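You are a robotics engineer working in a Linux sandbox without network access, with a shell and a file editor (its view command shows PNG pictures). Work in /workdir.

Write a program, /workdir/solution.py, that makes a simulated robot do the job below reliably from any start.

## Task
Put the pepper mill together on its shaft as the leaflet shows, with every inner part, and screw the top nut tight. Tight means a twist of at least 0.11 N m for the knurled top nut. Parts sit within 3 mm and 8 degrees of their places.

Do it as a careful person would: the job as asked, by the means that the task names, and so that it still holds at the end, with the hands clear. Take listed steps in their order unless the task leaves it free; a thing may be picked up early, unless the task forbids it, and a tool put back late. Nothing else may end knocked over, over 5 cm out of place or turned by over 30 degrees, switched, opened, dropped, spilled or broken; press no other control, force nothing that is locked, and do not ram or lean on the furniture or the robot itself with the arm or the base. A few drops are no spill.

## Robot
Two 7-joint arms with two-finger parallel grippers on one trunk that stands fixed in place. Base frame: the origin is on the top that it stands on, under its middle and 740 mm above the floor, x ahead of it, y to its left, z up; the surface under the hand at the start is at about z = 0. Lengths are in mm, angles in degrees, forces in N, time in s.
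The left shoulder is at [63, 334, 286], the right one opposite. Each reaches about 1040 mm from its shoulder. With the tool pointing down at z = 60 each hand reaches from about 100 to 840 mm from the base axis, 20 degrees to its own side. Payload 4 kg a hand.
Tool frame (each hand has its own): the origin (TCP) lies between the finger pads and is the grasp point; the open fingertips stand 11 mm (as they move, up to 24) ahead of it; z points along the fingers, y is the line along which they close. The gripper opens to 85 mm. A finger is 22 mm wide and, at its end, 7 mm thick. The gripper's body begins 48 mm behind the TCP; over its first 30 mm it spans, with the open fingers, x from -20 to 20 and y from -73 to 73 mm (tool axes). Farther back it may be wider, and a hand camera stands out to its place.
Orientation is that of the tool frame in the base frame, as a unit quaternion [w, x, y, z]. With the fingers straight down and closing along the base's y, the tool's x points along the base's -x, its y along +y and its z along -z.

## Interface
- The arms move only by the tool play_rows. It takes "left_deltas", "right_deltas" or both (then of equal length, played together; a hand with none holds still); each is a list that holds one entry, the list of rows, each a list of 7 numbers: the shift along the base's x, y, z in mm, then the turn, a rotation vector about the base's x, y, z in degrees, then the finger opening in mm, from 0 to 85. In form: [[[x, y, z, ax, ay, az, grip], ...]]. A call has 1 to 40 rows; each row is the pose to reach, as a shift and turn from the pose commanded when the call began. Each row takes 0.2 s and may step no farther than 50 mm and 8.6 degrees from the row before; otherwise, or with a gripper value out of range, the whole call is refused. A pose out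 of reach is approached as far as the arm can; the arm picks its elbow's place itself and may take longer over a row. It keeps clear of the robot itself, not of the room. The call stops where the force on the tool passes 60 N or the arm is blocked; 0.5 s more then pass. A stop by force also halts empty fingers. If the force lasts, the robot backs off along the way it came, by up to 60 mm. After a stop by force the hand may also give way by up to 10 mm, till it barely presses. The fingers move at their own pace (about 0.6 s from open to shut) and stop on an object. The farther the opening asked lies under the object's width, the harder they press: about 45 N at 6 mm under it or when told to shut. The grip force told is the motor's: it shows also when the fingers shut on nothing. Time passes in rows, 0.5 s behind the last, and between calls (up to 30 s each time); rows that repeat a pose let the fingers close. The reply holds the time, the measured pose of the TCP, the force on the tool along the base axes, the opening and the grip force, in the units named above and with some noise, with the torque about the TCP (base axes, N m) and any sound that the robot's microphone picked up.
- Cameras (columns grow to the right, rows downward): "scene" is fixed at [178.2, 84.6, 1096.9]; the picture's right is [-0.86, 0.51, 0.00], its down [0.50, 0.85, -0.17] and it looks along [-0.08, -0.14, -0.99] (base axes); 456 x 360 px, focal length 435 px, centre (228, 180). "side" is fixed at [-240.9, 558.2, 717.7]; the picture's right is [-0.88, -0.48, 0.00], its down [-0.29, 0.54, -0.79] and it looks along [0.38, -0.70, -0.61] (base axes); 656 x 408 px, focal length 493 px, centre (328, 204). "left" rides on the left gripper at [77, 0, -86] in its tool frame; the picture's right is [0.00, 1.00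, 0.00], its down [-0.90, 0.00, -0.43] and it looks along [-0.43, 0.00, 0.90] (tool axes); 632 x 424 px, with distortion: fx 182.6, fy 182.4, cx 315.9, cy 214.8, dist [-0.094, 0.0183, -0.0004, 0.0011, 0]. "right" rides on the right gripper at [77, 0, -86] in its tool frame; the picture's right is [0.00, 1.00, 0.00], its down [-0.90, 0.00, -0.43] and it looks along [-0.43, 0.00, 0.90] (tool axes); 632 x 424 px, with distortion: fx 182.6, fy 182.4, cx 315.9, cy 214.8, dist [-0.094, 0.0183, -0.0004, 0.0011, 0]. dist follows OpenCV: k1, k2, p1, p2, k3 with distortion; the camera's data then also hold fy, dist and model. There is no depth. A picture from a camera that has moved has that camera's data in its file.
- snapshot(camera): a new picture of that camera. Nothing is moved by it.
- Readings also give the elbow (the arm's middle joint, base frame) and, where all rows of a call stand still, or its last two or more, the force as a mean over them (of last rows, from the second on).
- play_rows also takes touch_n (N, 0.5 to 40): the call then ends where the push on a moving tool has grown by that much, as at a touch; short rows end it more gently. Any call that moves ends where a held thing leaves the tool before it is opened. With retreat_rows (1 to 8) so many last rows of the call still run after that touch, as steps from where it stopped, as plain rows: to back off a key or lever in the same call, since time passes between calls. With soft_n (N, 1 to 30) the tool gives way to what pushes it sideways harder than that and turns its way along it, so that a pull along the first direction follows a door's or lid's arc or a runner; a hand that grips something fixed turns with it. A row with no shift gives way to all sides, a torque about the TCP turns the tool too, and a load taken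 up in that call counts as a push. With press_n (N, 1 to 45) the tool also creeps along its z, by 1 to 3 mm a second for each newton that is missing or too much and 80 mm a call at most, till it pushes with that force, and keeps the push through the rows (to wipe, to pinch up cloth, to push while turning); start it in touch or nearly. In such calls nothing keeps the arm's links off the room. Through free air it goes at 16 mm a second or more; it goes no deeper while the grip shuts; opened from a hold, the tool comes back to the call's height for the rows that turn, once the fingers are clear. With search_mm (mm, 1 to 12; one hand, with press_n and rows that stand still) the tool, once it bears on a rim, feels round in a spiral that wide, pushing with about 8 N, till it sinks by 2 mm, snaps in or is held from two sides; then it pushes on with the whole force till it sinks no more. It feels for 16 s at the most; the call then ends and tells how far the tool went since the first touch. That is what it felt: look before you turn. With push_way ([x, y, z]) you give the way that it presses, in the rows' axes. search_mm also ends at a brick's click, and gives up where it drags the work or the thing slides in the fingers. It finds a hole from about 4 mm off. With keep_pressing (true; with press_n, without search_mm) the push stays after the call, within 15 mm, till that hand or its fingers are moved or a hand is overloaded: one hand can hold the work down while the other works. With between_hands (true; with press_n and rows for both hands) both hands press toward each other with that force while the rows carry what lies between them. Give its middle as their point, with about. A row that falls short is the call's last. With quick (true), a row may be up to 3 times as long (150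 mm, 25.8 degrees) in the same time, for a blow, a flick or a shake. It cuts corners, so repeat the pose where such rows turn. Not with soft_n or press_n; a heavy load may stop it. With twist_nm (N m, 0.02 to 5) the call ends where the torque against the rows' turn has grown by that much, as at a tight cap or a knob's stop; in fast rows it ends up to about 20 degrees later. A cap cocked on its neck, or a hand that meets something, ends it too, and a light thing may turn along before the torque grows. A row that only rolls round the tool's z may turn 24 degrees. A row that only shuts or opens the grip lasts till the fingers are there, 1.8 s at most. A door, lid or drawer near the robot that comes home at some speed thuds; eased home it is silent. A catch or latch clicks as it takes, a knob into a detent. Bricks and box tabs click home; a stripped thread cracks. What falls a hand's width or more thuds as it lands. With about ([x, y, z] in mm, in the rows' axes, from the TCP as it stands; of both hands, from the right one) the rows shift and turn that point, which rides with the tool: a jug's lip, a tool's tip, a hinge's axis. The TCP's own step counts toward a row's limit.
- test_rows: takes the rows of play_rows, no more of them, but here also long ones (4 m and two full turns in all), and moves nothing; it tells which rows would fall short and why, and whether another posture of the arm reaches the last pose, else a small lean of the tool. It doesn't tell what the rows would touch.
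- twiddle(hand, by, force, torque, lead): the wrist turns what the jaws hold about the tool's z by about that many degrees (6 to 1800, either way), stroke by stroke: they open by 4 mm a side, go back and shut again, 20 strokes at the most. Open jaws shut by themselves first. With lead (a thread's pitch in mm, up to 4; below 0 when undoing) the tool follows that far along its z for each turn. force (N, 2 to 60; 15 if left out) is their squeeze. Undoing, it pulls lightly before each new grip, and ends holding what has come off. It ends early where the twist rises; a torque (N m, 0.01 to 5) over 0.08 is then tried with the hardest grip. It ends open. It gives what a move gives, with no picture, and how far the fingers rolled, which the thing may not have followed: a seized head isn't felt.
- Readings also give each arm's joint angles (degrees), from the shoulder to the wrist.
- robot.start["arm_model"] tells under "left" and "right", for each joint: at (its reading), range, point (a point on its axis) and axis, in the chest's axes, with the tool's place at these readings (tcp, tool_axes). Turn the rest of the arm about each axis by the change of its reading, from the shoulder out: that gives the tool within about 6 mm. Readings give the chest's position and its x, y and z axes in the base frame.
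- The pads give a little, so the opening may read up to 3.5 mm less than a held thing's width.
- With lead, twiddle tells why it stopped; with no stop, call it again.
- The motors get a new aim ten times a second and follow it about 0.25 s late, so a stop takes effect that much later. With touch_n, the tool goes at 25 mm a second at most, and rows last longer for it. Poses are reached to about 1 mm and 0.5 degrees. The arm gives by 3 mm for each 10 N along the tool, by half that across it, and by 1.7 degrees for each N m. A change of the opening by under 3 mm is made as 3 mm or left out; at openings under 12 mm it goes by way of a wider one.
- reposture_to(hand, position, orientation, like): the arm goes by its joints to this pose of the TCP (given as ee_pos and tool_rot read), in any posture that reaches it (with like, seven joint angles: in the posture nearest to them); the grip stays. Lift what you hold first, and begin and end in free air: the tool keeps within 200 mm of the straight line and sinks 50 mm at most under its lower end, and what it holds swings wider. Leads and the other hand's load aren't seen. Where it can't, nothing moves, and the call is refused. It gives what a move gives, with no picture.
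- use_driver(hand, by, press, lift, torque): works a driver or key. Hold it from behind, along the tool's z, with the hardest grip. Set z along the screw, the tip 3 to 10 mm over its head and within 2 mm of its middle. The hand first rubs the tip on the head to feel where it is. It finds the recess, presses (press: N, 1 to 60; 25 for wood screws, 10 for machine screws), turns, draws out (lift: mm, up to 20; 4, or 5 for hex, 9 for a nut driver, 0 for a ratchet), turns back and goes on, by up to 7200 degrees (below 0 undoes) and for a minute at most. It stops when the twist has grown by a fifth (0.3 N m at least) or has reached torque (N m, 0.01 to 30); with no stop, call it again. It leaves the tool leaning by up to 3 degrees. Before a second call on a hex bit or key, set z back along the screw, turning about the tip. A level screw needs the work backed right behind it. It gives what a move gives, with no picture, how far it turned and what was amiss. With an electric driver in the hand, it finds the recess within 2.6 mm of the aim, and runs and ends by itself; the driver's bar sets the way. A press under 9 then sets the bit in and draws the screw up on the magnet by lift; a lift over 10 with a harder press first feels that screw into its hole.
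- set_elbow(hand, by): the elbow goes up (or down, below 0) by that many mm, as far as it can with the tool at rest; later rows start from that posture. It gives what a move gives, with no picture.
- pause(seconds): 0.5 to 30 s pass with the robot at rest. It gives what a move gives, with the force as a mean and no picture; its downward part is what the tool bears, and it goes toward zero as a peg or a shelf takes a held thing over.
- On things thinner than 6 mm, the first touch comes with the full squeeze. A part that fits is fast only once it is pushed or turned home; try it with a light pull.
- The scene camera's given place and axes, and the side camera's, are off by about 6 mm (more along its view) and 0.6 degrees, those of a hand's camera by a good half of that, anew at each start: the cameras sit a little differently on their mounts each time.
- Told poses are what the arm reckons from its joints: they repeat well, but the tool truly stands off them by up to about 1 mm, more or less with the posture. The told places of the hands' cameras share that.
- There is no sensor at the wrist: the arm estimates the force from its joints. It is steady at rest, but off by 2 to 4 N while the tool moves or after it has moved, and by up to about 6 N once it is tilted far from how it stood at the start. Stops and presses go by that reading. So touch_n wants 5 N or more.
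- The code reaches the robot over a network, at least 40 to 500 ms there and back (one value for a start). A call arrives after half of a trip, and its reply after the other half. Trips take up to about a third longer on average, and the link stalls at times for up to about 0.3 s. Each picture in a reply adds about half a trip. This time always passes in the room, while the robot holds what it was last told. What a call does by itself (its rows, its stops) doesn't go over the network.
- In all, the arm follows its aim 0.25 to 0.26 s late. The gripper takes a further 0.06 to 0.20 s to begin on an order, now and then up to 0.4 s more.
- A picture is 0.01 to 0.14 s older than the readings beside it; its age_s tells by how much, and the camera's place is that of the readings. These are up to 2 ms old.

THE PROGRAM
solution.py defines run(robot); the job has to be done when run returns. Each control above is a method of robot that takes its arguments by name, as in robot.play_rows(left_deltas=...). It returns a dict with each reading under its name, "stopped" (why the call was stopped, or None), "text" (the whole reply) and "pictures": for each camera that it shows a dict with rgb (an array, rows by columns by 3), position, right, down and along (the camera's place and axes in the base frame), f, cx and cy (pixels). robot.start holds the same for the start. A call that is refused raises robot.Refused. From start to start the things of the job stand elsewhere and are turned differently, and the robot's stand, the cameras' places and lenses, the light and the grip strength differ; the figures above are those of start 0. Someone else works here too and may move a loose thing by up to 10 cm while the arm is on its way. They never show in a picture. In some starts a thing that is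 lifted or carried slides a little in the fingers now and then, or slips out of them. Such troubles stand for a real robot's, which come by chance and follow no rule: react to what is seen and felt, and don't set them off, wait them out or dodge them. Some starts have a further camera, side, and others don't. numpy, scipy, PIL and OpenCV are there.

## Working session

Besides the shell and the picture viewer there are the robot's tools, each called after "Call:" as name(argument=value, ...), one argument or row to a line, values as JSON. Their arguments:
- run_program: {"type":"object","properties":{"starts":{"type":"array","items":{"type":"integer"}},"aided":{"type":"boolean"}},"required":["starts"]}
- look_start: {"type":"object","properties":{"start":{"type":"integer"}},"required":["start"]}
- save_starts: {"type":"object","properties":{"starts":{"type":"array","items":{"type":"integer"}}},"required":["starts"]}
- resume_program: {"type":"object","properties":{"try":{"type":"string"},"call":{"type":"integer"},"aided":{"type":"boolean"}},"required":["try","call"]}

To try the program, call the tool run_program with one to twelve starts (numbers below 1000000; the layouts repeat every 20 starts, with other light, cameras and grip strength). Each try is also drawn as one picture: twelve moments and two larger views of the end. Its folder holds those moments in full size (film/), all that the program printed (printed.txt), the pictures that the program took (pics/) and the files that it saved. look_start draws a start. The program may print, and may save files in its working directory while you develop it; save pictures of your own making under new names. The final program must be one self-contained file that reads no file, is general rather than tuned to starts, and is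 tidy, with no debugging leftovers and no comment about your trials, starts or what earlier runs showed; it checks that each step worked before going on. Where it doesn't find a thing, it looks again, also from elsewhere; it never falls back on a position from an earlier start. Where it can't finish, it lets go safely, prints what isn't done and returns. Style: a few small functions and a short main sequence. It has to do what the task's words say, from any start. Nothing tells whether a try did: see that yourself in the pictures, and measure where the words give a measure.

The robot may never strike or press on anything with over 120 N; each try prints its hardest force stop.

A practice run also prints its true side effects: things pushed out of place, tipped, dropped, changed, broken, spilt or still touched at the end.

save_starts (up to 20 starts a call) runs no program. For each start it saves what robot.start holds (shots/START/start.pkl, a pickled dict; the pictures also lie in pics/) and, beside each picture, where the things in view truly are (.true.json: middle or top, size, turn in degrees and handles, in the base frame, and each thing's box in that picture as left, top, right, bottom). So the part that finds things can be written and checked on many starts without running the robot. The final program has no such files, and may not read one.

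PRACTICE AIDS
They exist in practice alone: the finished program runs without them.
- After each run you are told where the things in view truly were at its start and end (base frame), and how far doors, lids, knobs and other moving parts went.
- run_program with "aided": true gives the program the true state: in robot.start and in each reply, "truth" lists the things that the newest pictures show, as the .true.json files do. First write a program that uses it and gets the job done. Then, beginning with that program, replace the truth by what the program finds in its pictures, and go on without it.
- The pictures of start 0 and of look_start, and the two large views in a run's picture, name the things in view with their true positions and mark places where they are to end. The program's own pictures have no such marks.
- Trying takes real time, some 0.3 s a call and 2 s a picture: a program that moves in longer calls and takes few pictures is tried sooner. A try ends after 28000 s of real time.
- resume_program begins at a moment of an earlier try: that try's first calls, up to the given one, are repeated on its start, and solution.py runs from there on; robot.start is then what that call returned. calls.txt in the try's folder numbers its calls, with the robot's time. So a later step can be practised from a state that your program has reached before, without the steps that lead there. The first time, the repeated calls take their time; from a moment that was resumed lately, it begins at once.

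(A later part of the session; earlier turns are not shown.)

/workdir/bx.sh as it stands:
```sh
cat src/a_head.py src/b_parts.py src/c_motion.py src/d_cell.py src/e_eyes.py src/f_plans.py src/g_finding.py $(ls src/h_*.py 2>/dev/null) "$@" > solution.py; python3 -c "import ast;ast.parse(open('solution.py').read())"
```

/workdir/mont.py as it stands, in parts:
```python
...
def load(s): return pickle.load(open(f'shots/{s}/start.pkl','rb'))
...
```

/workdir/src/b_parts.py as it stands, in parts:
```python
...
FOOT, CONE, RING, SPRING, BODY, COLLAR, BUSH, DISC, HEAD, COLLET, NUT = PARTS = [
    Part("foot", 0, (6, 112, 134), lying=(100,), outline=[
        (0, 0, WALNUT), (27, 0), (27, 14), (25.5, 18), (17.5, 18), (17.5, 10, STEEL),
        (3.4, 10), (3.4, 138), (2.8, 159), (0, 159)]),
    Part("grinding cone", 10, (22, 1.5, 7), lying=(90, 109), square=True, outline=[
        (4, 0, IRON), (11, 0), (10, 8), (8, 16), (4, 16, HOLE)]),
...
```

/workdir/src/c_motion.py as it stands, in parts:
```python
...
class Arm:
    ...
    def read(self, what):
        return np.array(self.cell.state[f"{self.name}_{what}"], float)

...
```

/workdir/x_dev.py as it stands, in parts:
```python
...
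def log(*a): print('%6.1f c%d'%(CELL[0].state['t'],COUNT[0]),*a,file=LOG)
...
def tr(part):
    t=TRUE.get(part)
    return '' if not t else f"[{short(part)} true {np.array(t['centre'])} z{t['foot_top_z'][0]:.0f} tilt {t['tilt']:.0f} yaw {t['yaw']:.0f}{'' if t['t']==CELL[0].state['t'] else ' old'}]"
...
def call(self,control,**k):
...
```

Call:
run_program(
  starts=[100,101,102,103,104,105,106,107,108,109,110,111],
)

```text
start 100: the program ran to its end; ended at 1194 s after 489 calls; force stops 0; side effects: none; picture: runs/043_start100/film.png
truly, at the start (base frame, mm): pepper mill foot middle [243.0, -260.0, 80.0], turned -90.0 degrees; grinding cone middle [107.0, 21.0, 8.0], turned 156.0 degrees; grinding ring middle [193.0, -100.0, 9.0], turned -100.0 degrees; mill body middle [222.0, -375.0, 46.0], turned 61.0 degrees; maple collar middle [154.0, 308.0, 5.0], turned -35.0 degrees; guide bush middle [106.0, -116.0, 9.0], turned -85.0 degrees; drive disc middle [274.0, 3.0, 5.0], turned 84.0 degrees; mill head middle [86.0, 164.0, 20.0], turned -23.0 degrees; brass collet middle [152.0, -41.0, 4.0], turned -122.0 degrees; knurled top nut middle [270.0, -123.0, 9.0], turned 84.0 degrees; leaflet middle [459.0, -81.0, 133.0], turned -84.0 degrees; blackwood handle middle [300.0, -790.0, 40.0], turned 90.0 degrees
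truly, at the end (base frame, mm): pepper mill foot middle [245.0, -265.0, 80.0], turned -110.0 degrees; grinding cone middle [245.0, -265.0, 18.0], turned -110.0 degrees; grinding ring middle [245.0, -265.0, 19.0], turned -99.0 degrees; mill body middle [245.0, -265.0, 64.0], turned 25.0 degrees; maple collar middle [245.0, -265.0, 99.0], turned 81.0 degrees; guide bush middle [245.0, -266.0, 110.0], turned -105.0 degrees; drive disc middle [245.0, -265.0, 123.0], turned -20.0 degrees; mill head middle [245.0, -266.0, 124.0], turned 63.0 degrees; brass collet middle [245.0, -266.0, 148.0], turned -147.0 degrees; knurled top nut middle [245.0, -265.0, 161.0], turned -4.0 degrees; padauk handle middle [210.0, -790.0, 40.0], turned 90.0 degrees; walnut spindle middle [260.0, 455.0, 57.0], turned 90.0 degrees; drilled spindle block middle [260.0, 530.0, 10.0], turned -90.0 degrees
The mill is together and its top nut is tight.

start 101: the program ran to its end; ended at 1231 s after 476 calls; force stops 0; side effects: none; picture: runs/043_start101/film.png
truly, at the start (base frame, mm): pepper mill foot middle [136.0, -156.0, 80.0], turned -70.0 degrees; grinding cone middle [40.0, 152.0, 8.0], turned -141.0 degrees; grinding ring middle [155.0, 21.0, 9.0], turned 18.0 degrees; mill spring middle [238.0, 249.0, 9.0], turned 76.0 degrees; mill body middle [118.0, -48.0, 46.0], turned -168.0 degrees; maple collar middle [241.0, -102.0, 5.0], turned -126.0 degrees; guide bush middle [137.0, -253.0, 9.0], turned 28.0 degrees; drive disc middle [317.0, 221.0, 5.0], turned 111.0 degrees; mill head middle [225.0, 60.0, 20.0], turned -101.0 degrees; brass collet middle [126.0, 102.0, 4.0], turned 82.0 degrees; knurled top nut middle [254.0, -229.0, 9.0], turned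 105.0 degrees; leaflet middle [485.0, 58.0, 133.0], turned -88.0 degrees; blackwood handle middle [300.0, -690.0, 40.0], turned 90.0 degrees; padauk handle middle [210.0, -690.0, 40.0], turned 90.0 degrees; purpleheart handle middle [300.0, -780.0, 40.0], turned 90.0 degrees; boxwood handle middle [210.0, -780.0, 40.0], turned 90.0 degrees
truly, at the end (base frame, mm): pepper mill foot middle [140.0, -163.0, 80.0], turned -81.0 degrees; grinding cone middle [140.0, -164.0, 18.0], turned -172.0 degrees; grinding ring middle [140.0, -164.0, 19.0], turned -57.0 degrees; mill spring middle [140.0, -163.0, 35.0], turned -57.0 degrees; mill body middle [140.0, -163.0, 64.0], turned -137.0 degrees; maple collar middle [140.0, -163.0, 99.0], turned -135.0 degrees; guide bush middle [139.0, -164.0, 110.0], turned -45.0 degrees; drive disc middle [140.0, -163.0, 123.0], turned -82.0 degrees; mill head middle [140.0, -163.0, 124.0], turned -166.0 degrees; brass collet middle [140.0, -163.0, 148.0], turned 42.0 degrees; knurled top nut middle [140.0, -163.0, 161.0], turned 143.0 degrees; walnut spindle middle [260.0, 605.0, 57.0], turned 90.0 degrees; walnut spindle middle [260.0, 655.0, 57.0], turned 90.0 degrees; walnut spindle middle [260.0, 555.0, 57.0], turned 90.0 degrees; walnut spindle middle [260.0, 705.0, 57.0], turned 90.0 degrees; padauk handle middle [210.0, -690.0, 40.0], turned 90.0 degrees
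The mill is together and its top nut is tight.

start 102: the program ran to its end; ended at 1409 s after 645 calls; force stops 0; side effects: none; picture: runs/043_start102/film.png
truly, at the start (base frame, mm): pepper mill foot middle [104.0, 219.0, 80.0], turned 80.0 degrees; grinding cone middle [197.0, -30.0, 8.0], turned -94.0 degrees; grinding ring middle [169.0, -221.0, 9.0], turned 15.0 degrees; mill spring middle [251.0, 210.0, 9.0], turned 133.0 degrees; mill body middle [271.0, -93.0, 46.0], turned 87.0 degrees; maple collar middle [206.0, 107.0, 5.0], turned 121.0 degrees; guide bush middle [208.0, -85.0, 9.0], turned 72.0 degrees; drive disc middle [84.0, 131.0, 5.0], turned -30.0 degrees; mill head middle [269.0, 377.0, 20.0], turned -148.0 degrees; brass collet middle [116.0, -263.0, 4.0], turned -61.0 degrees; knurled top nut middle [212.0, -305.0, 9.0], turned -2.0 degrees; leaflet middle [451.0, 15.0, 133.0], turned -79.0 degrees
truly, at the end (base frame, mm): pepper mill foot middle [216.0, 34.0, 80.0], turned 36.0 degrees; grinding cone middle [216.0, 35.0, 18.0], turned -145.0 degrees; grinding ring middle [216.0, 35.0, 19.0], turned 38.0 degrees; mill body middle [216.0, 34.0, 64.0], turned 58.0 degrees; maple collar middle [216.0, 34.0, 99.0], turned 92.0 degrees; guide bush middle [217.0, 35.0, 109.0], turned 103.0 degrees; drive disc middle [216.0, 34.0, 122.0], turned -145.0 degrees; mill head middle [217.0, 34.0, 124.0], turned 125.0 degrees; brass collet middle [217.0, 34.0, 148.0], turned -100.0 degrees; knurled top nut middle [216.0, 34.0, 161.0], turned -16.0 degrees; walnut spindle middle [260.0, 655.0, 57.0], turned 90.0 degrees; walnut spindle middle [260.0, 605.0, 57.0], turned 90.0 degrees; walnut spindle middle [260.0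, 705.0, 57.0], turned 90.0 degrees; walnut spindle middle [260.0, 555.0, 57.0], turned 90.0 degrees; padauk handle middle [210.0, -690.0, 40.0], turned 90.0 degrees; acorn finial middle [140.0, 645.0, 12.0], turned 90.0 degrees
Trouble: the head is gone from its place
Trouble: the head slipped out of the fingers
Trouble: the collet slipped out of the fingers
Trouble: stopped in row 3 (left hand): the held thing left the tool; the commanded pose is now the measured one
The mill is together and its top nut is tight.

start 103: the program ran to its end; ended at 1255 s after 585 calls; force stops 0; side effects: none; picture: runs/043_start103/film.png
truly, at the start (base frame, mm): pepper mill foot middle [308.0, -213.0, 80.0], turned -57.0 degrees; grinding cone middle [247.0, 93.0, 8.0], turned 99.0 degrees; grinding ring middle [48.0, 187.0, 9.0], turned -152.0 degrees; mill spring middle [94.0, 246.0, 9.0], turned 153.0 degrees; mill body middle [198.0, -133.0, 46.0], turned 170.0 degrees; maple collar middle [153.0, 358.0, 5.0], turned 148.0 degrees; guide bush middle [281.0, -290.0, 9.0], turned -8.0 degrees; drive disc middle [309.0, -85.0, 5.0], turned 24.0 degrees; mill head middle [94.0, -16.0, 20.0], turned -26.0 degrees; brass collet middle [134.0, -282.0, 4.0], turned -128.0 degrees; knurled top nut middle [81.0, -163.0, 9.0], turned 60.0 degrees; leaflet middle [486.0, -48.0, 133.0], turned -97.0 degrees; blackwood handle middle [300.0, -690.0, 40.0], turned 90.0 degrees; purpleheart handle middle [300.0, -780.0, 40.0], turned 90.0 degrees; padauk handle middle [210.0, -690.0, 40.0], turned 90.0 degrees; boxwood handle middle [210.0, -780.0, 40.0], turned 90.0 degrees
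truly, at the end (base frame, mm): pepper mill foot middle [311.0, -212.0, 80.0], turned -96.0 degrees; grinding cone middle [311.0, -212.0, 18.0], turned -6.0 degrees; grinding ring middle [311.0, -213.0, 19.0], turned 110.0 degrees; mill body middle [311.0, -213.0, 64.0], turned 101.0 degrees; maple collar middle [311.0, -213.0, 99.0], turned 95.0 degrees; guide bush middle [311.0, -213.0, 110.0], turned -47.0 degrees; drive disc middle [311.0, -212.0, 123.0], turned -96.0 degrees; mill head middle [311.0, -213.0, 124.0], turned -57.0 degrees; brass collet middle [311.0, -213.0, 148.0], turned -114.0 degrees; knurled top nut middle [18.0, -399.0, 4.0], turned 132.0 degrees; walnut spindle middle [260.0, 605.0, 57.0], turned 90.0 degrees; walnut spindle middle [260.0, 655.0, 57.0], turned 90.0 degrees; walnut spindle middle [260.0, 555.0, 57.0], turned 90.0 degrees; walnut spindle middle [260.0, 705.0, 57.0], turned 90.0 degrees; padauk handle middle [210.0, -690.0, 40.0], turned 90.0 degrees; acorn finial middle [140.0, 645.0, 12.0], turned 90.0 degrees
Trouble: the top nut is not on the shaft
Trouble: not found: top nut
Trouble: not found: top nut
Trouble: not found: top nut
Not done: screwing the top nut tight

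start 104: the program ran to its end; ended at 1092 s after 493 calls; force stops 0; side effects: none; picture: runs/043_start104/film.png
truly, at the start (base frame, mm): pepper mill foot middle [254.0, -193.0, 80.0], turned 162.0 degrees; grinding cone middle [113.0, 49.0, 8.0], turned -36.0 degrees; grinding ring middle [333.0, -320.0, 9.0], turned 136.0 degrees; mill spring middle [274.0, 369.0, 9.0], turned -81.0 degrees; mill body middle [236.0, -86.0, 46.0], turned -117.0 degrees; maple collar middle [293.0, 37.0, 5.0], turned -116.0 degrees; guide bush middle [131.0, -129.0, 9.0], turned 47.0 degrees; drive disc middle [141.0, 306.0, 5.0], turned 44.0 degrees; mill head middle [94.0, 175.0, 20.0], turned -92.0 degrees; brass collet middle [181.0, -14.0, 4.0], turned 110.0 degrees; knurled top nut middle [320.0, -172.0, 9.0], turned 19.0 degrees; leaflet middle [467.0, -62.0, 133.0], turned -90.0 degrees; blackwood handle middle [300.0, -690.0, 40.0], turned 90.0 degrees; purpleheart handle middle [300.0, -780.0, 40.0], turned 90.0 degrees; padauk handle middle [210.0, -690.0, 40.0], turned 90.0 degrees; boxwood handle middle [210.0, -780.0, 40.0], turned 90.0 degrees
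truly, at the end (base frame, mm): pepper mill foot middle [261.0, -196.0, 80.0], turned 134.0 degrees; grinding cone middle [260.0, -195.0, 18.0], turned -136.0 degrees; grinding ring middle [261.0, -196.0, 19.0], turned 134.0 degrees; mill spring middle [260.0, -195.0, 35.0], turned 132.0 degrees; mill body middle [261.0, -196.0, 64.0], turned -132.0 degrees; maple collar middle [261.0, -196.0, 99.0], turned 153.0 degrees; guide bush middle [260.0, -196.0, 109.0], turned 34.0 degrees; mill head middle [260.0, -196.0, 124.0], turned -157.0 degrees; brass collet middle [260.0, -196.0, 148.0], turned 89.0 degrees; knurled top nut middle [261.0, -196.0, 161.0], turned -37.0 degrees; walnut spindle middle [260.0, 555.0, 57.0], turned 90.0 degrees; padauk handle middle [210.0, -690.0, 40.0], turned 90.0 degrees; boxwood handle middle [210.0, -780.0, 40.0], turned 90.0 degrees; drilled spindle block middle [260.0, 630.0, 10.0], turned -90.0 degrees; blackwood handle middle [300.0, -690.0, 40.0], turned 90.0 degrees
Trouble: the grinding cone is gone from its place
The mill is together and its top nut is tight.

start 105: the program ran to its end; ended at 1048 s after 446 calls; force stops 0; side effects: none; picture: runs/043_start105/film.png
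truly, at the start (base frame, mm): pepper mill foot middle [220.0, 263.0, 80.0], turned 19.0 degrees; grinding cone middle [319.0, 77.0, 8.0], turned 29.0 degrees; grinding ring middle [14.0, 159.0, 9.0], turned -140.0 degrees; mill spring middle [207.0, 143.0, 9.0], turned -178.0 degrees; mill body middle [310.0, -276.0, 46.0], turned 112.0 degrees; maple collar middle [140.0, 132.0, 5.0], turned 97.0 degrees; guide bush middle [263.0, -29.0, 9.0], turned -66.0 degrees; drive disc middle [120.0, 217.0, 5.0], turned 36.0 degrees; mill head middle [203.0, 352.0, 20.0], turned -178.0 degrees; brass collet middle [271.0, 42.0, 4.0], turned 106.0 degrees; knurled top nut middle [45.0, -70.0, 9.0], turned -142.0 degrees; leaflet middle [487.0, 17.0, 133.0], turned -99.0 degrees; walnut spindle middle [260.0, 605.0, 57.0], turned 90.0 degrees; walnut spindle middle [260.0, 655.0, 57.0], turned 90.0 degrees; walnut spindle middle [260.0, 555.0, 57.0], turned 90.0 degrees; walnut spindle middle [260.0, 705.0, 57.0], turned 90.0 degrees
truly, at the end (base frame, mm): pepper mill foot middle [220.0, 270.0, 80.0], turned 12.0 degrees; grinding cone middle [220.0, 270.0, 18.0], turned -76.0 degrees; grinding ring middle [220.0, 270.0, 19.0], turned -172.0 degrees; mill spring middle [220.0, 270.0, 35.0], turned -176.0 degrees; mill body middle [220.0, 270.0, 64.0], turned -128.0 degrees; maple collar middle [220.0, 270.0, 99.0], turned 141.0 degrees; guide bush middle [220.0, 270.0, 109.0], turned -6.0 degrees; drive disc middle [220.0, 270.0, 123.0], turned 102.0 degrees; mill head middle [220.0, 270.0, 124.0], turned 107.0 degrees; brass collet middle [220.0, 270.0, 148.0], turned 171.0 degrees; knurled top nut middle [220.0, 270.0, 161.0], turned 106.0 degrees; walnut spindle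 middle [260.0, 605.0, 57.0], turned 90.0 degrees; walnut spindle middle [260.0, 655.0, 57.0], turned 90.0 degrees; walnut spindle middle [260.0, 555.0, 57.0], turned 90.0 degrees; padauk handle middle [210.0, -690.0, 40.0], turned 90.0 degrees; acorn finial middle [140.0, 645.0, 12.0], turned 90.0 degrees
The mill is together and its top nut is tight.

start 106: the program ran to its end; ended at 1011 s after 467 calls; force stops 0; side effects: none; picture: runs/043_start106/film.png
truly, at the start (base frame, mm): pepper mill foot middle [278.0, 43.0, 80.0], turned 63.0 degrees; grinding cone middle [204.0, -48.0, 8.0], turned 4.0 degrees; grinding ring middle [281.0, -54.0, 9.0], turned 162.0 degrees; mill spring middle [29.0, -62.0, 9.0], turned 99.0 degrees; mill body middle [91.0, -61.0, 46.0], turned 16.0 degrees; maple collar middle [174.0, -142.0, 5.0], turned 102.0 degrees; guide bush middle [287.0, -250.0, 9.0], turned -130.0 degrees; drive disc middle [39.0, 130.0, 5.0], turned -14.0 degrees; mill head middle [190.0, 353.0, 20.0], turned -144.0 degrees; brass collet middle [89.0, -196.0, 4.0], turned -57.0 degrees; knurled top nut middle [283.0, -153.0, 9.0], turned -42.0 degrees; leaflet middle [468.0, 34.0, 133.0], turned -96.0 degrees
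truly, at the end (base frame, mm): pepper mill foot middle [282.0, 40.0, 80.0], turned 61.0 degrees; grinding cone middle [282.0, 41.0, 18.0], turned 61.0 degrees; grinding ring middle [282.0, 41.0, 19.0], turned 150.0 degrees; mill spring middle [282.0, 40.0, 35.0], turned -176.0 degrees; mill body middle [282.0, 41.0, 64.0], turned 44.0 degrees; maple collar middle [282.0, 41.0, 99.0], turned 99.0 degrees; guide bush middle [282.0, 41.0, 109.0], turned -87.0 degrees; drive disc middle [282.0, 41.0, 122.0], turned -118.0 degrees; mill head middle [282.0, 41.0, 124.0], turned 113.0 degrees; brass collet middle [282.0, 41.0, 148.0], turned -45.0 degrees; knurled top nut middle [282.0, 40.0, 161.0], turned -84.0 degrees; walnut spindle middle [260.0, 605.0, 57.0], turned 90.0 degrees; walnut spindle middle [260.0, 655.0, 57.0], turned 90.0 degrees; walnut spindle middle [260.0, 555.0, 57.0], turned 90.0 degrees; walnut spindle middle [260.0, 705.0, 57.0], turned 90.0 degrees; padauk handle middle [210.0, -690.0, 40.0], turned 90.0 degrees
The mill is together and its top nut is tight.

start 107: the program ran to its end; ended at 1218 s after 492 calls; force stops 0; side effects: none; picture: runs/043_start107/film.png
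truly, at the start (base frame, mm): pepper mill foot middle [206.0, 136.0, 80.0], turned 86.0 degrees; grinding cone middle [274.0, -219.0, 8.0], turned -146.0 degrees; grinding ring middle [290.0, -362.0, 9.0], turned -167.0 degrees; mill spring middle [313.0, 156.0, 9.0], turned 141.0 degrees; mill body middle [238.0, -155.0, 46.0], turned 20.0 degrees; maple collar middle [330.0, -133.0, 5.0], turned -84.0 degrees; guide bush middle [70.0, -175.0, 9.0], turned 154.0 degrees; drive disc middle [128.0, 199.0, 5.0], turned -31.0 degrees; mill head middle [196.0, 250.0, 20.0], turned 93.0 degrees; brass collet middle [281.0, -432.0, 4.0], turned -12.0 degrees; knurled top nut middle [148.0, -22.0, 9.0], turned 57.0 degrees; leaflet middle [488.0, -80.0, 133.0], turned -86.0 degrees; walnut spindle middle [260.0, 455.0, 57.0], turned 90.0 degrees
truly, at the end (base frame, mm): pepper mill foot middle [209.0, 137.0, 80.0], turned 61.0 degrees; grinding ring middle [208.0, 137.0, 19.0], turned -164.0 degrees; mill spring middle [209.0, 137.0, 35.0], turned 51.0 degrees; mill body middle [208.0, 138.0, 64.0], turned 35.0 degrees; maple collar middle [209.0, 137.0, 99.0], turned -69.0 degrees; drive disc middle [209.0, 137.0, 122.0], turned -119.0 degrees; mill head middle [209.0, 137.0, 124.0], turned 72.0 degrees; brass collet middle [209.0, 137.0, 148.0], turned -3.0 degrees; knurled top nut middle [209.0, 137.0, 161.0], turned -16.0 degrees; walnut spindle middle [260.0, 505.0, 57.0], turned 90.0 degrees; acorn finial middle [140.0, 545.0, 12.0], turned 90.0 degrees; acorn finial middle [140.0, 490.0, 12.0], turned 90.0 degrees; walnut spindle middle [260.0, 455.0, 57.0], turned 90.0 degrees; padauk handle middle [210.0, -790.0, 40.0], turned 90.0 degrees; drilled spindle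 block middle [260.0, 530.0, 10.0], turned -90.0 degrees
Trouble: the grinding ring is gone from its place
The mill is together and its top nut is tight.

start 108: the program ran to its end; ended at 1172 s after 517 calls; force stops 0; side effects: none; picture: runs/043_start108/film.png
truly, at the start (base frame, mm): pepper mill foot middle [192.0, -182.0, 80.0], turned 111.0 degrees; grinding cone middle [98.0, 409.0, 8.0], turned 141.0 degrees; grinding ring middle [203.0, -51.0, 9.0], turned 84.0 degrees; mill spring middle [154.0, 53.0, 9.0], turned 92.0 degrees; mill body middle [307.0, -48.0, 46.0], turned -162.0 degrees; maple collar middle [264.0, 71.0, 5.0], turned 10.0 degrees; guide bush middle [222.0, -253.0, 9.0], turned 153.0 degrees; drive disc middle [233.0, 153.0, 5.0], turned -131.0 degrees; mill head middle [104.0, 115.0, 20.0], turned 82.0 degrees; brass collet middle [100.0, -186.0, 4.0], turned 95.0 degrees; knurled top nut middle [100.0, -254.0, 9.0], turned 49.0 degrees; leaflet middle [500.0, -37.0, 133.0], turned -91.0 degrees; blackwood handle middle [300.0, -690.0, 40.0], turned 90.0 degrees; purpleheart handle middle [300.0, -780.0, 40.0], turned 90.0 degrees
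truly, at the end (base frame, mm): pepper mill foot middle [196.0, -187.0, 80.0], turned 97.0 degrees; grinding cone middle [196.0, -187.0, 18.0], turned 94.0 degrees; grinding ring middle [197.0, -186.0, 19.0], turned 46.0 degrees; mill spring middle [196.0, -186.0, 35.0], turned 96.0 degrees; mill body middle [196.0, -186.0, 64.0], turned 146.0 degrees; maple collar middle [196.0, -186.0, 99.0], turned -68.0 degrees; guide bush middle [196.0, -187.0, 109.0], turned 132.0 degrees; mill head middle [196.0, -187.0, 124.0], turned 34.0 degrees; brass collet middle [196.0, -187.0, 148.0], turned 103.0 degrees; knurled top nut middle [196.0, -187.0, 161.0], turned 83.0 degrees; walnut spindle middle [260.0, 605.0, 57.0], turned 90.0 degrees; walnut spindle middle [260.0, 655.0, 57.0], turned 90.0 degrees; walnut spindle middle [260.0, 555.0, 57.0], turned 90.0 degrees; padauk handle middle [210.0, -690.0, 40.0], turned 90.0 degrees; acorn finial middle [140.0, 535.0, 12.0], turned 90.0 degrees; acorn finial middle [70.0, 535.0, 12.0], turned 90.0 degrees
The mill is together and its top nut is tight.

start 109: the program ran to its end; ended at 830 s after 315 calls; force stops 0; side effects: mill ring on the floor; picture: runs/043_start109/film.png
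truly, at the start (base frame, mm): pepper mill foot middle [104.0, -8.0, 80.0], turned 133.0 degrees; grinding cone middle [285.0, 57.0, 8.0], turned -68.0 degrees; grinding ring middle [0.0, 130.0, 9.0], turned -124.0 degrees; mill spring middle [228.0, 54.0, 9.0], turned -19.0 degrees; mill body middle [235.0, -57.0, 46.0], turned 36.0 degrees; maple collar middle [309.0, 254.0, 5.0], turned -36.0 degrees; guide bush middle [256.0, -175.0, 9.0], turned -2.0 degrees; drive disc middle [210.0, 434.0, 5.0], turned 146.0 degrees; mill head middle [201.0, 309.0, 20.0], turned -132.0 degrees; brass collet middle [37.0, -174.0, 4.0], turned 179.0 degrees; knurled top nut middle [81.0, -163.0, 9.0], turned 101.0 degrees; leaflet middle [497.0, 45.0, 133.0], turned -90.0 degrees
truly, at the end (base frame, mm): pepper mill foot middle [149.0, 17.0, 80.0], turned 119.0 degrees; grinding cone middle [149.0, 17.0, 18.0], turned -151.0 degrees; grinding ring middle [-134.0, -51.0, -723.0], turned 108.0 degrees; mill spring middle [228.0, 54.0, 9.0], turned -19.0 degrees; mill body middle [235.0, -57.0, 46.0], turned 36.0 degrees; maple collar middle [309.0, 254.0, 5.0], turned -36.0 degrees; guide bush middle [256.0, -175.0, 9.0], turned -2.0 degrees; drive disc middle [210.0, 434.0, 5.0], turned 146.0 degrees; mill head middle [201.0, 309.0, 20.0], turned -132.0 degrees; brass collet middle [37.0, -174.0, 4.0], turned 179.0 degrees; knurled top nut middle [81.0, -163.0, 9.0], turned 101.0 degrees; walnut spindle middle [260.0, 605.0, 57.0], turned 90.0 degrees; walnut spindle middle [260.0, 655.0, 57.0], turned 90.0 degrees; walnut spindle middle [260.0, 555.0, 57.0], turned 90.0 degrees; walnut spindle middle [260.0, 705.0, 57.0], turned 90.0 degrees; padauk handle middle [210.0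, -690.0, 40.0], turned 90.0 degrees
Trouble: the foot slipped out of the fingers
Trouble: the grinding ring slipped out of the fingers
Trouble: the left arm found no way through
Trouble: not found: grinding ring
Trouble: the left arm found no way through
Trouble: not found: grinding ring
Trouble: the left arm found no way through
Trouble: the left arm found no way through
Trouble: the left arm found no way through
Trouble: not found: grinding ring
Not done: fitting the grinding ring, fitting the spring, fitting the body, fitting the collar, fitting the guide bush, fitting the drive disc, fitting the head, fitting the collet, screwing the top nut tight

start 110: the program ran to its end; ended at 1226 s after 535 calls; force stops 0; side effects: none; picture: runs/043_start110/film.png
truly, at the start (base frame, mm): pepper mill foot middle [216.0, 270.0, 80.0], turned 69.0 degrees; grinding cone middle [187.0, -28.0, 8.0], turned 107.0 degrees; grinding ring middle [192.0, -255.0, 9.0], turned -60.0 degrees; mill spring middle [210.0, -72.0, 9.0], turned 78.0 degrees; mill body middle [296.0, -207.0, 46.0], turned 108.0 degrees; maple collar middle [79.0, 204.0, 5.0], turned -34.0 degrees; guide bush middle [161.0, -85.0, 9.0], turned -164.0 degrees; drive disc middle [218.0, 77.0, 5.0], turned 44.0 degrees; mill head middle [140.0, 50.0, 20.0], turned 154.0 degrees; brass collet middle [341.0, -69.0, 4.0], turned -11.0 degrees; knurled top nut middle [172.0, -137.0, 9.0], turned -64.0 degrees; leaflet middle [494.0, -43.0, 133.0], turned -86.0 degrees
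truly, at the end (base frame, mm): pepper mill foot middle [223.0, 279.0, 80.0], turned 64.0 degrees; grinding cone middle [223.0, 279.0, 18.0], turned -26.0 degrees; grinding ring middle [223.0, 279.0, 19.0], turned -48.0 degrees; mill spring middle [224.0, 279.0, 35.0], turned 113.0 degrees; mill body middle [223.0, 279.0, 64.0], turned 112.0 degrees; maple collar middle [223.0, 279.0, 99.0], turned 25.0 degrees; guide bush middle [223.0, 279.0, 109.0], turned -127.0 degrees; drive disc middle [223.0, 279.0, 123.0], turned 64.0 degrees; mill head middle [223.0, 279.0, 124.0], turned 177.0 degrees; brass collet middle [223.0, 279.0, 148.0], turned 60.0 degrees; knurled top nut middle [223.0, 279.0, 161.0], turned -173.0 degrees; walnut spindle middle [260.0, 605.0, 57.0], turned 90.0 degrees; walnut spindle middle [260.0, 555.0, 57.0], turned 90.0 degrees; walnut spindle middle [260.0, 505.0, 57.0], turned 90.0 degrees; padauk handle middle [210.0, -740.0, 40.0], turned 90.0 degrees; drilled spindle block middle [260.0, 580.0, 10.0], turned -90.0 degrees
Trouble: the grinding ring slipped out of the fingers
Trouble: the collar slipped out of the fingers
Trouble: the drive disc is gone from its place
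The mill is together and its top nut is tight.

start 111: the program ran to its end; ended at 1345 s after 491 calls; force stops 0; side effects: none; picture: runs/043_start111/film.png
truly, at the start (base frame, mm): pepper mill foot middle [147.0, -20.0, 80.0], turned 1.0 degrees; grinding cone middle [97.0, -242.0, 8.0], turned -159.0 degrees; grinding ring middle [111.0, 54.0, 9.0], turned 56.0 degrees; mill body middle [299.0, -398.0, 46.0], turned -122.0 degrees; maple collar middle [209.0, 174.0, 5.0], turned 170.0 degrees; guide bush middle [252.0, -158.0, 9.0], turned -145.0 degrees; drive disc middle [108.0, 123.0, 5.0], turned -59.0 degrees; mill head middle [31.0, 158.0, 20.0], turned 131.0 degrees; brass collet middle [144.0, -269.0, 4.0], turned -109.0 degrees; knurled top nut middle [162.0, -434.0, 9.0], turned -112.0 degrees; leaflet middle [408.0, 32.0, 133.0], turned -87.0 degrees; blackwood handle middle [300.0, -790.0, 40.0], turned 90.0 degrees; padauk handle middle [210.0, -790.0, 40.0], turned 90.0 degrees; purpleheart handle middle [300.0, -880.0, 40.0], turned 90.0 degrees; boxwood handle middle [210.0, -880.0, 40.0], turned 90.0 degrees
truly, at the end (base frame, mm): pepper mill foot middle [144.0, -22.0, 80.0], turned -8.0 degrees; grinding cone middle [144.0, -22.0, 18.0], turned 172.0 degrees; grinding ring middle [144.0, -22.0, 19.0], turned 37.0 degrees; mill body middle [144.0, -22.0, 64.0], turned -66.0 degrees; maple collar middle [144.0, -22.0, 99.0], turned 166.0 degrees; guide bush middle [144.0, -22.0, 109.0], turned -119.0 degrees; drive disc middle [144.0, -22.0, 123.0], turned -98.0 degrees; mill head middle [144.0, -22.0, 124.0], turned 143.0 degrees; brass collet middle [144.0, -22.0, 148.0], turned -112.0 degrees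; knurled top nut middle [144.0, -22.0, 161.0], turned -163.0 degrees; walnut spindle middle [260.0, 605.0, 57.0], turned 90.0 degrees; walnut spindle middle [260.0, 555.0, 57.0], turned 90.0 degrees; walnut spindle middle [260.0, 505.0, 57.0], turned 90.0 degrees; acorn finial middle [140.0, 545.0, 12.0], turned 90.0 degrees; acorn finial middle [70.0, 545.0, 12.0], turned 90.0 degrees; acorn finial middle [140.0, 490.0, 12.0], turned 90.0 degrees
Trouble: the grinding cone is gone from its place
The mill is together and its top nut is tight.
```

```bash
cd /workdir; ls runs/043_start103 runs/043_start103/film; ls runs/043_start103/pics | wc -l; head -c 1200 runs/043_start103/calls.txt; echo; cat runs/043_start103/printed.txt | head -20
```

```text
runs/043_start103:
calls.txt
film
film.png
pics
printed.txt
solution.py

runs/043_start103/film:
00_0s.png
01_40s.png
02_86s.png
03_143s.png
04_201s.png
05_284s.png
06_407s.png
07_567s.png
08_780s.png
09_920s.png
10_1083s.png
11_1255s.png
262
1 2.0 s play_rows
2 3.4 s play_rows
3 12.0 s play_rows
4 13.4 s play_rows
5 19.6 s play_rows
6 19.7 s snapshot
7 26.4 s play_rows
8 27.5 s play_rows
9 27.6 s snapshot
10 34.3 s play_rows
11 34.3 s snapshot
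12 37.0 s play_rows
13 40.2 s reposture_to
14 41.3 s play_rows
15 41.4 s snapshot
16 49.7 s play_rows
17 50.8 s play_rows
18 50.9 s snapshot
19 57.2 s play_rows
20 58.3 s play_rows
21 58.4 s snapshot
22 60.7 s play_rows
23 64.3 s reposture_to
24 64.4 s snapshot
25 67.6 s play_rows
26 73.1 s play_rows
27 74.3 s play_rows
28 74.4 s snapshot
29 81.0 s play_rows
30 86.1 s reposture_to
31 86.1 s snapshot
32 88.6 s play_rows
33 89.8 s play_rows
34 89.8 s snapshot
35 98.6 s play_rows
36 99.7 s play_rows
37 99.8 s snapshot
38 106.1 s play_rows
39 112.3 s reposture_to
40 113.5 s play_rows
41 113.6 s snapshot
42 115.8 s play_rows
43 115.9 s snapshot
44 143.4 s play_rows
45 145.5 s reposture_to
46 146.7 s play_rows
47 146.7 s snapshot
48 148.9 s play_rows
49 149.0 s snapshot
50 150.4 s play_rows
51 151.6 s play_rows
52 152.8 s play_rows
53 153.9 s play_rows
54 155.7 s play_rows
55 157.6 s play_rows
56 157.7 s snapshot
57 159.0 s play_rows
58 162.3 s play_rows
59 163.5 s play_rows
60 163.6 s
Trouble: the top nut is not on the shaft
Trouble: not found: top nut
Trouble: not found: top nut
Trouble: not found: top nut
Not done: screwing the top nut tight
```

```bash
cd /workdir && ls runs/043_start103/pics | grep png | tr '\n' ' ' | cut -c1-2600; echo; awk '$1>=395 && $1<=500{printf "%s:%s:%s ",$1,$2,substr($4,1,4)}' runs/043_start103/calls.txt
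```

```text
000_left.png 000_right.png 000_scene.png 000_side.png 008_scene.png 012_left.png 015_left.png 020_left.png 024_left.png 028_left.png 032_left.png 037_right.png 042_right.png 045_right.png 049_right.png 055_right.png 057_right.png 062_right.png 064_right.png 072_right.png 077_right.png 089_right.png 092_right.png 095_right.png 099_right.png 104_right.png 116_right.png 120_right.png 122_right.png 139_right.png 141_right.png 145_right.png 150_right.png 162_right.png 165_right.png 167_right.png 175_right.png 179_right.png 190_right.png 204_right.png 206_right.png 222_right.png 224_right.png 228_right.png 233_right.png 245_right.png 259_left.png 261_left.png 268_left.png 272_left.png 285_right.png 297_right.png 299_right.png 306_right.png 311_right.png 330_right.png 341_right.png 343_right.png 359_right.png 361_right.png 367_right.png 371_right.png 380_right.png 392_right.png 394_right.png 408_right.png 410_right.png 415_right.png 419_right.png 432_left.png 443_left.png 445_left.png 452_left.png 456_left.png 468_left.png 471_right.png 473_right.png 475_right.png 479_right.png 481_right.png 483_right.png 487_left.png 489_left.png 493_left.png 497_left.png 500_left.png 503_left.png 507_right.png 510_right.png 513_right.png 517_right.png 520_right.png 523_right.png 525_right.png 527_right.png 530_left.png 532_left.png 536_left.png 539_right.png 541_right.png 545_left.png 547_left.png 551_left.png 555_left.png 558_left.png 561_left.png 565_right.png 568_right.png 571_right.png 574_right.png 578_right.png 580_right.png 582_right.png 584_right.png 588_left.png 590_left.png 593_right.png 595_right.png 598_right.png 602_left.png 604_left.png 608_left.png 611_left.png 614_left.png 617_left.png 622_right.png 624_right.png 628_right.png 631_right.png 634_right.png 637_right.png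 

395:753.4:play 396:754.8:play 397:757.5:play 398:758.6:play 399:758.7:snap 400:760.9:play 401:761.0:snap 402:762.4:play 403:763.5:play 404:764.7:play 405:765.9:play 406:767.6:play 407:770.0:play 408:770.1:snap 409:771.3:play 410:776.5:play 411:777.7:play 412:777.7:snap 413:779.0:play 414:780.4:play 415:782.2:play 416:787.0:play 417:789.0:play 418:793.5:play 419:795.3:play 420:796.9:play 421:798.5:play 422:800.5:play 423:800.5:snap 424:807.7:play 425:811.3:play 426:811.3:snap 427:817.8:play 428:817.9:snap 429:820.2:play 430:820.2:snap 431:823.3:play 432:825.8:repo 433:825.9:snap 434:828.4:play 435:828.4:snap 436:833.2:play 437:833.2:snap 438:844.5:play 439:850.1:play 440:851.3:play 441:851.3:snap 442:858.0:play 443:858.1:snap 444:860.7:play 445:863.9:repo 446:865.0:play 447:865.1:snap 448:873.4:play 449:874.6:play 450:874.6:snap 451:880.9:play 452:882.1:play 453:882.1:snap 454:884.6:play 455:888.1:repo 456:888.2:snap 457:891.4:play 458:897.0:play 459:898.1:play 460:898.2:snap 461:904.9:play 462:908.4:repo 463:908.5:snap 464:911.2:play 465:912.3:play 466:912.4:snap 467:920.2:play 468:921.4:play 469:921.5:snap 470:927.4:play 471:928.5:play 472:928.6:snap 473:930.8:play 474:933.6:repo 475:933.6:snap 476:949.8:play 477:949.9:snap 478:951.6:play 479:951.7:snap 480:958.5:play 481:964.5:play 482:964.6:snap 483:967.1:play 484:967.1:snap 485:969.7:play 486:971.4:repo 487:971.5:snap 488:980.4:play 489:984.2:play 490:984.3:snap 491:988.4:play 492:988.5:snap 493:998.9:play 494:1004.5:play 495:1005.6:play 496:1005.7:snap 497:1012.4:play 498:1012.4:snap 499:1015.1:play 500:1018.4:repo 
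```

```bash
cd /workdir && cat > t.py <<'E'
import cv2,numpy as np
P='runs/043_start103/pics/'
ims=[cv2.imread(P+n+'.png') for n in ('408_right','410_right','415_right','419_right','432_left','443_left')]
cv2.imwrite('a.png',np.vstack([np.hstack(ims[:3]),np.hstack(ims[3:])]))
E
python3 t.py; awk '$1>=340 && $1<=424{printf "%s:%s:%s ",$1,$2,substr($4,1,4)}' runs/043_start103/calls.txt
```

```text
340:654.3:play 341:658.2:play 342:661.0:play 343:662.2:play 344:663.6:play 345:664.6:play 346:669.2:play 347:670.8:play 348:674.0:play 349:675.1:play 350:675.2:snap 351:677.4:play 352:677.5:snap 353:678.9:play 354:680.1:play 355:681.8:play 356:684.0:play 357:685.3:play 358:688.1:play 359:689.0:play 360:693.5:play 361:695.3:play 362:697.8:play 363:700.9:play 364:702.1:play 365:702.1:snap 366:704.4:play 367:704.5:snap 368:705.9:play 369:707.1:play 370:708.8:play 371:710.6:play 372:710.6:snap 373:712.7:play 374:715.3:play 375:716.5:play 376:716.5:snap 377:717.8:play 378:719.2:play 379:720.3:play 380:721.5:play 381:722.6:play 382:724.9:play 383:726.5:play 384:728.1:play 385:732.3:play 386:740.1:play 387:741.3:play 388:741.4:snap 389:743.1:play 390:745.2:play 391:748.0:play 392:749.1:play 393:750.5:play 394:751.5:play 395:753.4:play 396:754.8:play 397:757.5:play 398:758.6:play 399:758.7:snap 400:760.9:play 401:761.0:snap 402:762.4:play 403:763.5:play 404:764.7:play 405:765.9:play 406:767.6:play 407:770.0:play 408:770.1:snap 409:771.3:play 410:776.5:play 411:777.7:play 412:777.7:snap 413:779.0:play 414:780.4:play 415:782.2:play 416:787.0:play 417:789.0:play 418:793.5:play 419:795.3:play 420:796.9:play 421:798.5:play 422:800.5:play 423:800.5:snap 424:807.7:play 
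```

View /workdir/a.png

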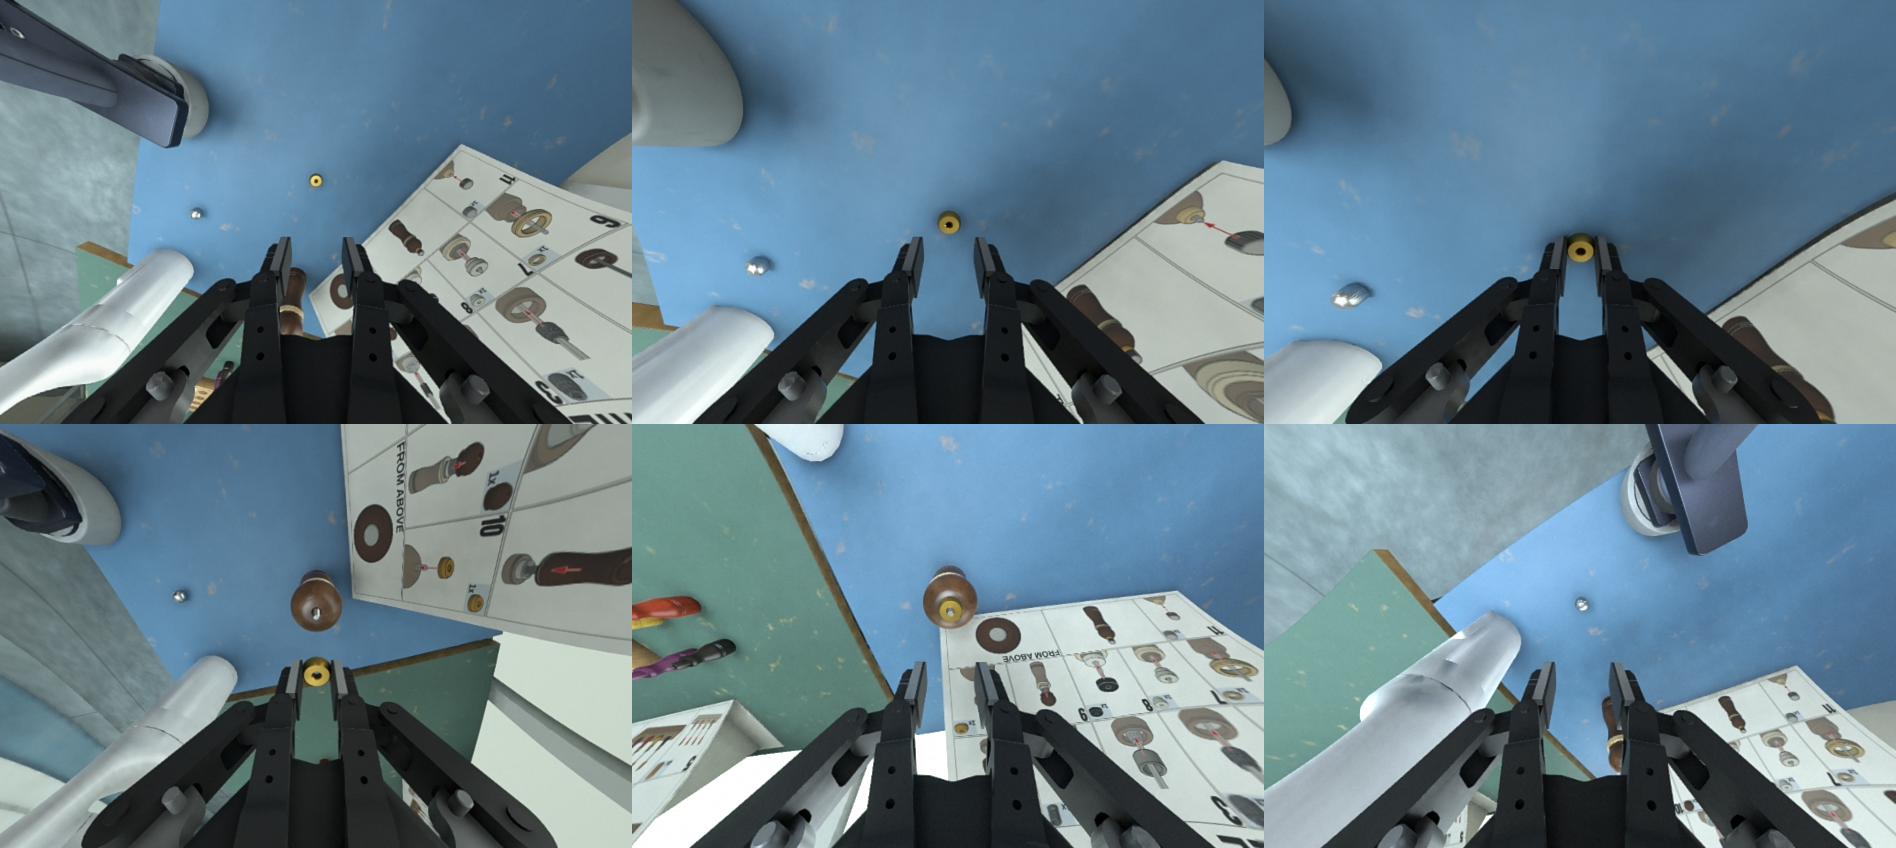

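```bash
cd /workdir && cat > t.py <<'E'
import cv2,numpy as np
P='runs/043_start103/pics/'
ims=[cv2.imread(P+n+'.png') for n in ('445_left','452_left','456_left','468_left')]
ims=[cv2.resize(i[110:330,206:426],(480,480),interpolation=cv2.INTER_CUBIC) for i in ims]
cv2.imwrite('a.png',np.hstack(ims))
E
python3 t.py; python3 -c "
import json
for n in ('445_left','452_left','456_left','468_left'): d=json.load(open('/workdir/runs/043_start103/pics/'+n+'.json')); print(n,{k:d[k] for k in d if k in('position','t','along')})"
```

```text
445_left {'position': [16.2, -125.2, 152.1], 'along': [0.3702, -0.2209, -0.9023]}
452_left {'position': [16.4, -126.2, 111.6], 'along': [0.3772, -0.2153, -0.9008]}
456_left {'position': [334.8, -254.8, 306.5], 'along': [-0.2135, 0.3704, -0.904]}
468_left {'position': [311.0, -185.8, 310.4], 'along': [0.0009, 0.4316, -0.902]}
```

View /workdir/a.png

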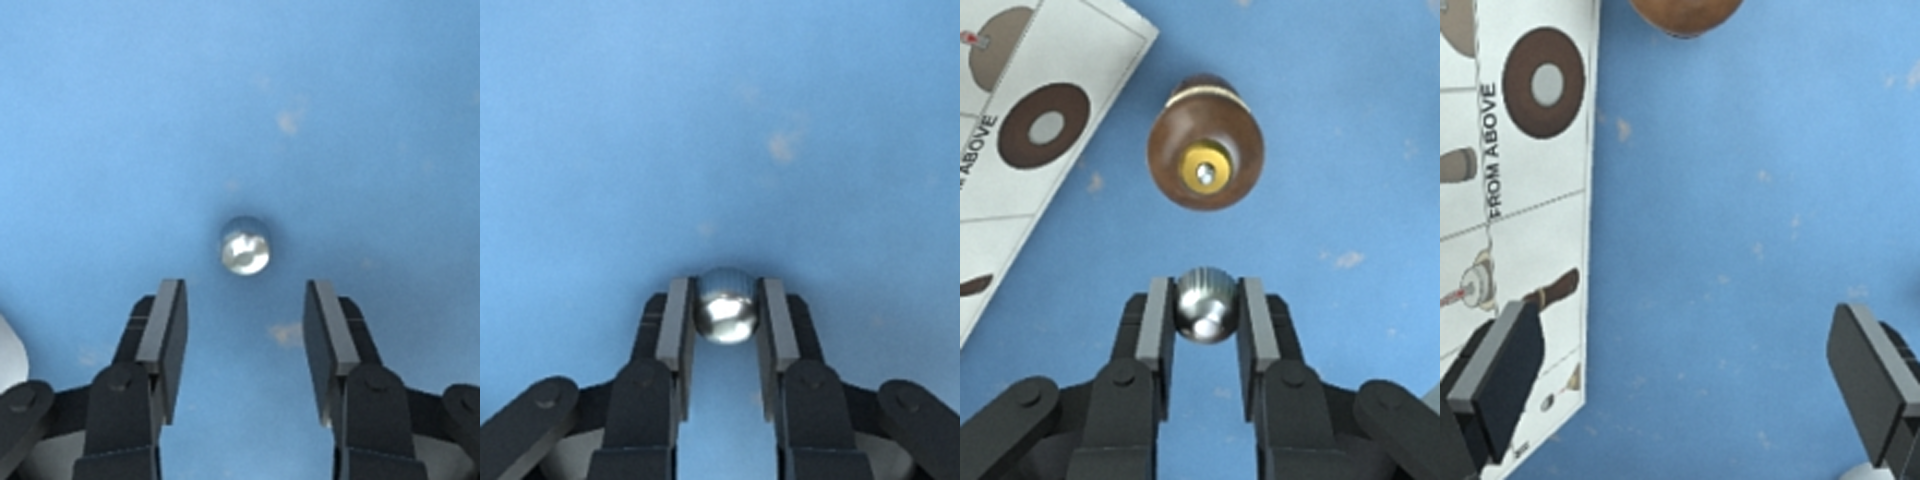

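```bash
cd /workdir && cat > x_nut.py <<'E'
# ---- logs the start of the nut
_roll=roll
def roll(a,angle,spin,force):
    c=a.cell
    if c.stack[-1] is NUT:
        c.call('snapshot',camera=a.name); log('   before roll',a.tcp-c.mill,tr(NUT),tr(FOOT),'mill',c.mill)
    _roll(a,angle,spin,force)
    if c.stack[-1] is NUT:
        log('   after roll',a.tcp-c.mill,a.read('wrist_force'),a.read('grip_width')); c.call('snapshot',camera=a.name); log('     ',tr(NUT),tr(FOOT))
E
sh bx.sh x_dev.py x_nut.py
```

```text
(no output)
```

Call:
run_program(
  starts=[103,109],
  aided=true,
)

```text
start 103: the program ran to its end; ended at 1249 s after 586 calls; force stops 0; side effects: mill knob on the floor; picture: runs/044_start103/film.png
truly, at the start (base frame, mm): pepper mill foot middle [308.0, -213.0, 80.0], turned -57.0 degrees; grinding cone middle [247.0, 93.0, 8.0], turned 99.0 degrees; grinding ring middle [48.0, 187.0, 9.0], turned -152.0 degrees; mill spring middle [94.0, 246.0, 9.0], turned 153.0 degrees; mill body middle [198.0, -133.0, 46.0], turned 170.0 degrees; maple collar middle [153.0, 358.0, 5.0], turned 148.0 degrees; guide bush middle [281.0, -290.0, 9.0], turned -8.0 degrees; drive disc middle [309.0, -85.0, 5.0], turned 24.0 degrees; mill head middle [94.0, -16.0, 20.0], turned -26.0 degrees; brass collet middle [134.0, -282.0, 4.0], turned -128.0 degrees; knurled top nut middle [81.0, -163.0, 9.0], turned 60.0 degrees; leaflet middle [486.0, -48.0, 133.0], turned -97.0 degrees; blackwood handle middle [300.0, -690.0, 40.0], turned 90.0 degrees; purpleheart handle middle [300.0, -780.0, 40.0], turned 90.0 degrees; padauk handle middle [210.0, -690.0, 40.0], turned 90.0 degrees; boxwood handle middle [210.0, -780.0, 40.0], turned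 90.0 degrees
truly, at the end (base frame, mm): pepper mill foot middle [310.0, -211.0, 80.0], turned -72.0 degrees; grinding cone middle [309.0, -211.0, 18.0], turned 18.0 degrees; grinding ring middle [310.0, -211.0, 19.0], turned 151.0 degrees; mill body middle [310.0, -211.0, 64.0], turned 139.0 degrees; maple collar middle [310.0, -211.0, 99.0], turned 136.0 degrees; guide bush middle [310.0, -211.0, 110.0], turned -9.0 degrees; drive disc middle [310.0, -212.0, 123.0], turned 20.0 degrees; mill head middle [310.0, -211.0, 124.0], turned -43.0 degrees; brass collet middle [310.0, -212.0, 148.0], turned -99.0 degrees; walnut spindle middle [260.0, 655.0, 57.0], turned 90.0 degrees; walnut spindle middle [260.0, 605.0, 57.0], turned 90.0 degrees; walnut spindle middle [260.0, 705.0, 57.0], turned 90.0 degrees; walnut spindle middle [260.0, 555.0, 57.0], turned 90.0 degrees; padauk handle middle [210.0, -690.0, 40.0], turned 90.0 degrees; acorn finial middle [140.0, 645.0, 12.0], turned 90.0 degrees; acorn finial middle [70.0, 645.0, 12.0], turned 90.0 degrees
Trouble: the top nut is not on the shaft
Trouble: not found: top nut
Trouble: not found: top nut
Trouble: not found: top nut
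Not done: screwing the top nut tight

start 109: the program ran to its end; ended at 1042 s after 447 calls; force stops 0; side effects: none; picture: runs/044_start109/film.png
truly, at the start (base frame, mm): pepper mill foot middle [104.0, -8.0, 80.0], turned 133.0 degrees; grinding cone middle [285.0, 57.0, 8.0], turned -68.0 degrees; grinding ring middle [0.0, 130.0, 9.0], turned -124.0 degrees; mill spring middle [228.0, 54.0, 9.0], turned -19.0 degrees; mill body middle [235.0, -57.0, 46.0], turned 36.0 degrees; maple collar middle [309.0, 254.0, 5.0], turned -36.0 degrees; guide bush middle [256.0, -175.0, 9.0], turned -2.0 degrees; drive disc middle [210.0, 434.0, 5.0], turned 146.0 degrees; mill head middle [201.0, 309.0, 20.0], turned -132.0 degrees; brass collet middle [37.0, -174.0, 4.0], turned 179.0 degrees; knurled top nut middle [81.0, -163.0, 9.0], turned 101.0 degrees; leaflet middle [497.0, 45.0, 133.0], turned -90.0 degrees
truly, at the end (base frame, mm): pepper mill foot middle [152.0, 15.0, 80.0], turned 108.0 degrees; grinding cone middle [152.0, 15.0, 18.0], turned 18.0 degrees; grinding ring middle [152.0, 15.0, 19.0], turned 175.0 degrees; mill spring middle [152.0, 14.0, 35.0], turned -37.0 degrees; mill body middle [152.0, 15.0, 64.0], turned 24.0 degrees; maple collar middle [151.0, 15.0, 99.0], turned -30.0 degrees; drive disc middle [152.0, 15.0, 122.0], turned 107.0 degrees; mill head middle [152.0, 15.0, 124.0], turned -179.0 degrees; brass collet middle [152.0, 15.0, 148.0], turned -123.0 degrees; knurled top nut middle [152.0, 15.0, 161.0], turned -157.0 degrees; walnut spindle middle [260.0, 655.0, 57.0], turned 90.0 degrees; walnut spindle middle [260.0, 605.0, 57.0], turned 90.0 degrees; walnut spindle middle [260.0, 705.0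, 57.0], turned 90.0 degrees; walnut spindle middle [260.0, 555.0, 57.0], turned 90.0 degrees; padauk handle middle [210.0, -690.0, 40.0], turned 90.0 degrees; acorn finial middle [140.0, 645.0, 12.0], turned 90.0 degrees
The mill is together and its top nut is tight.
```

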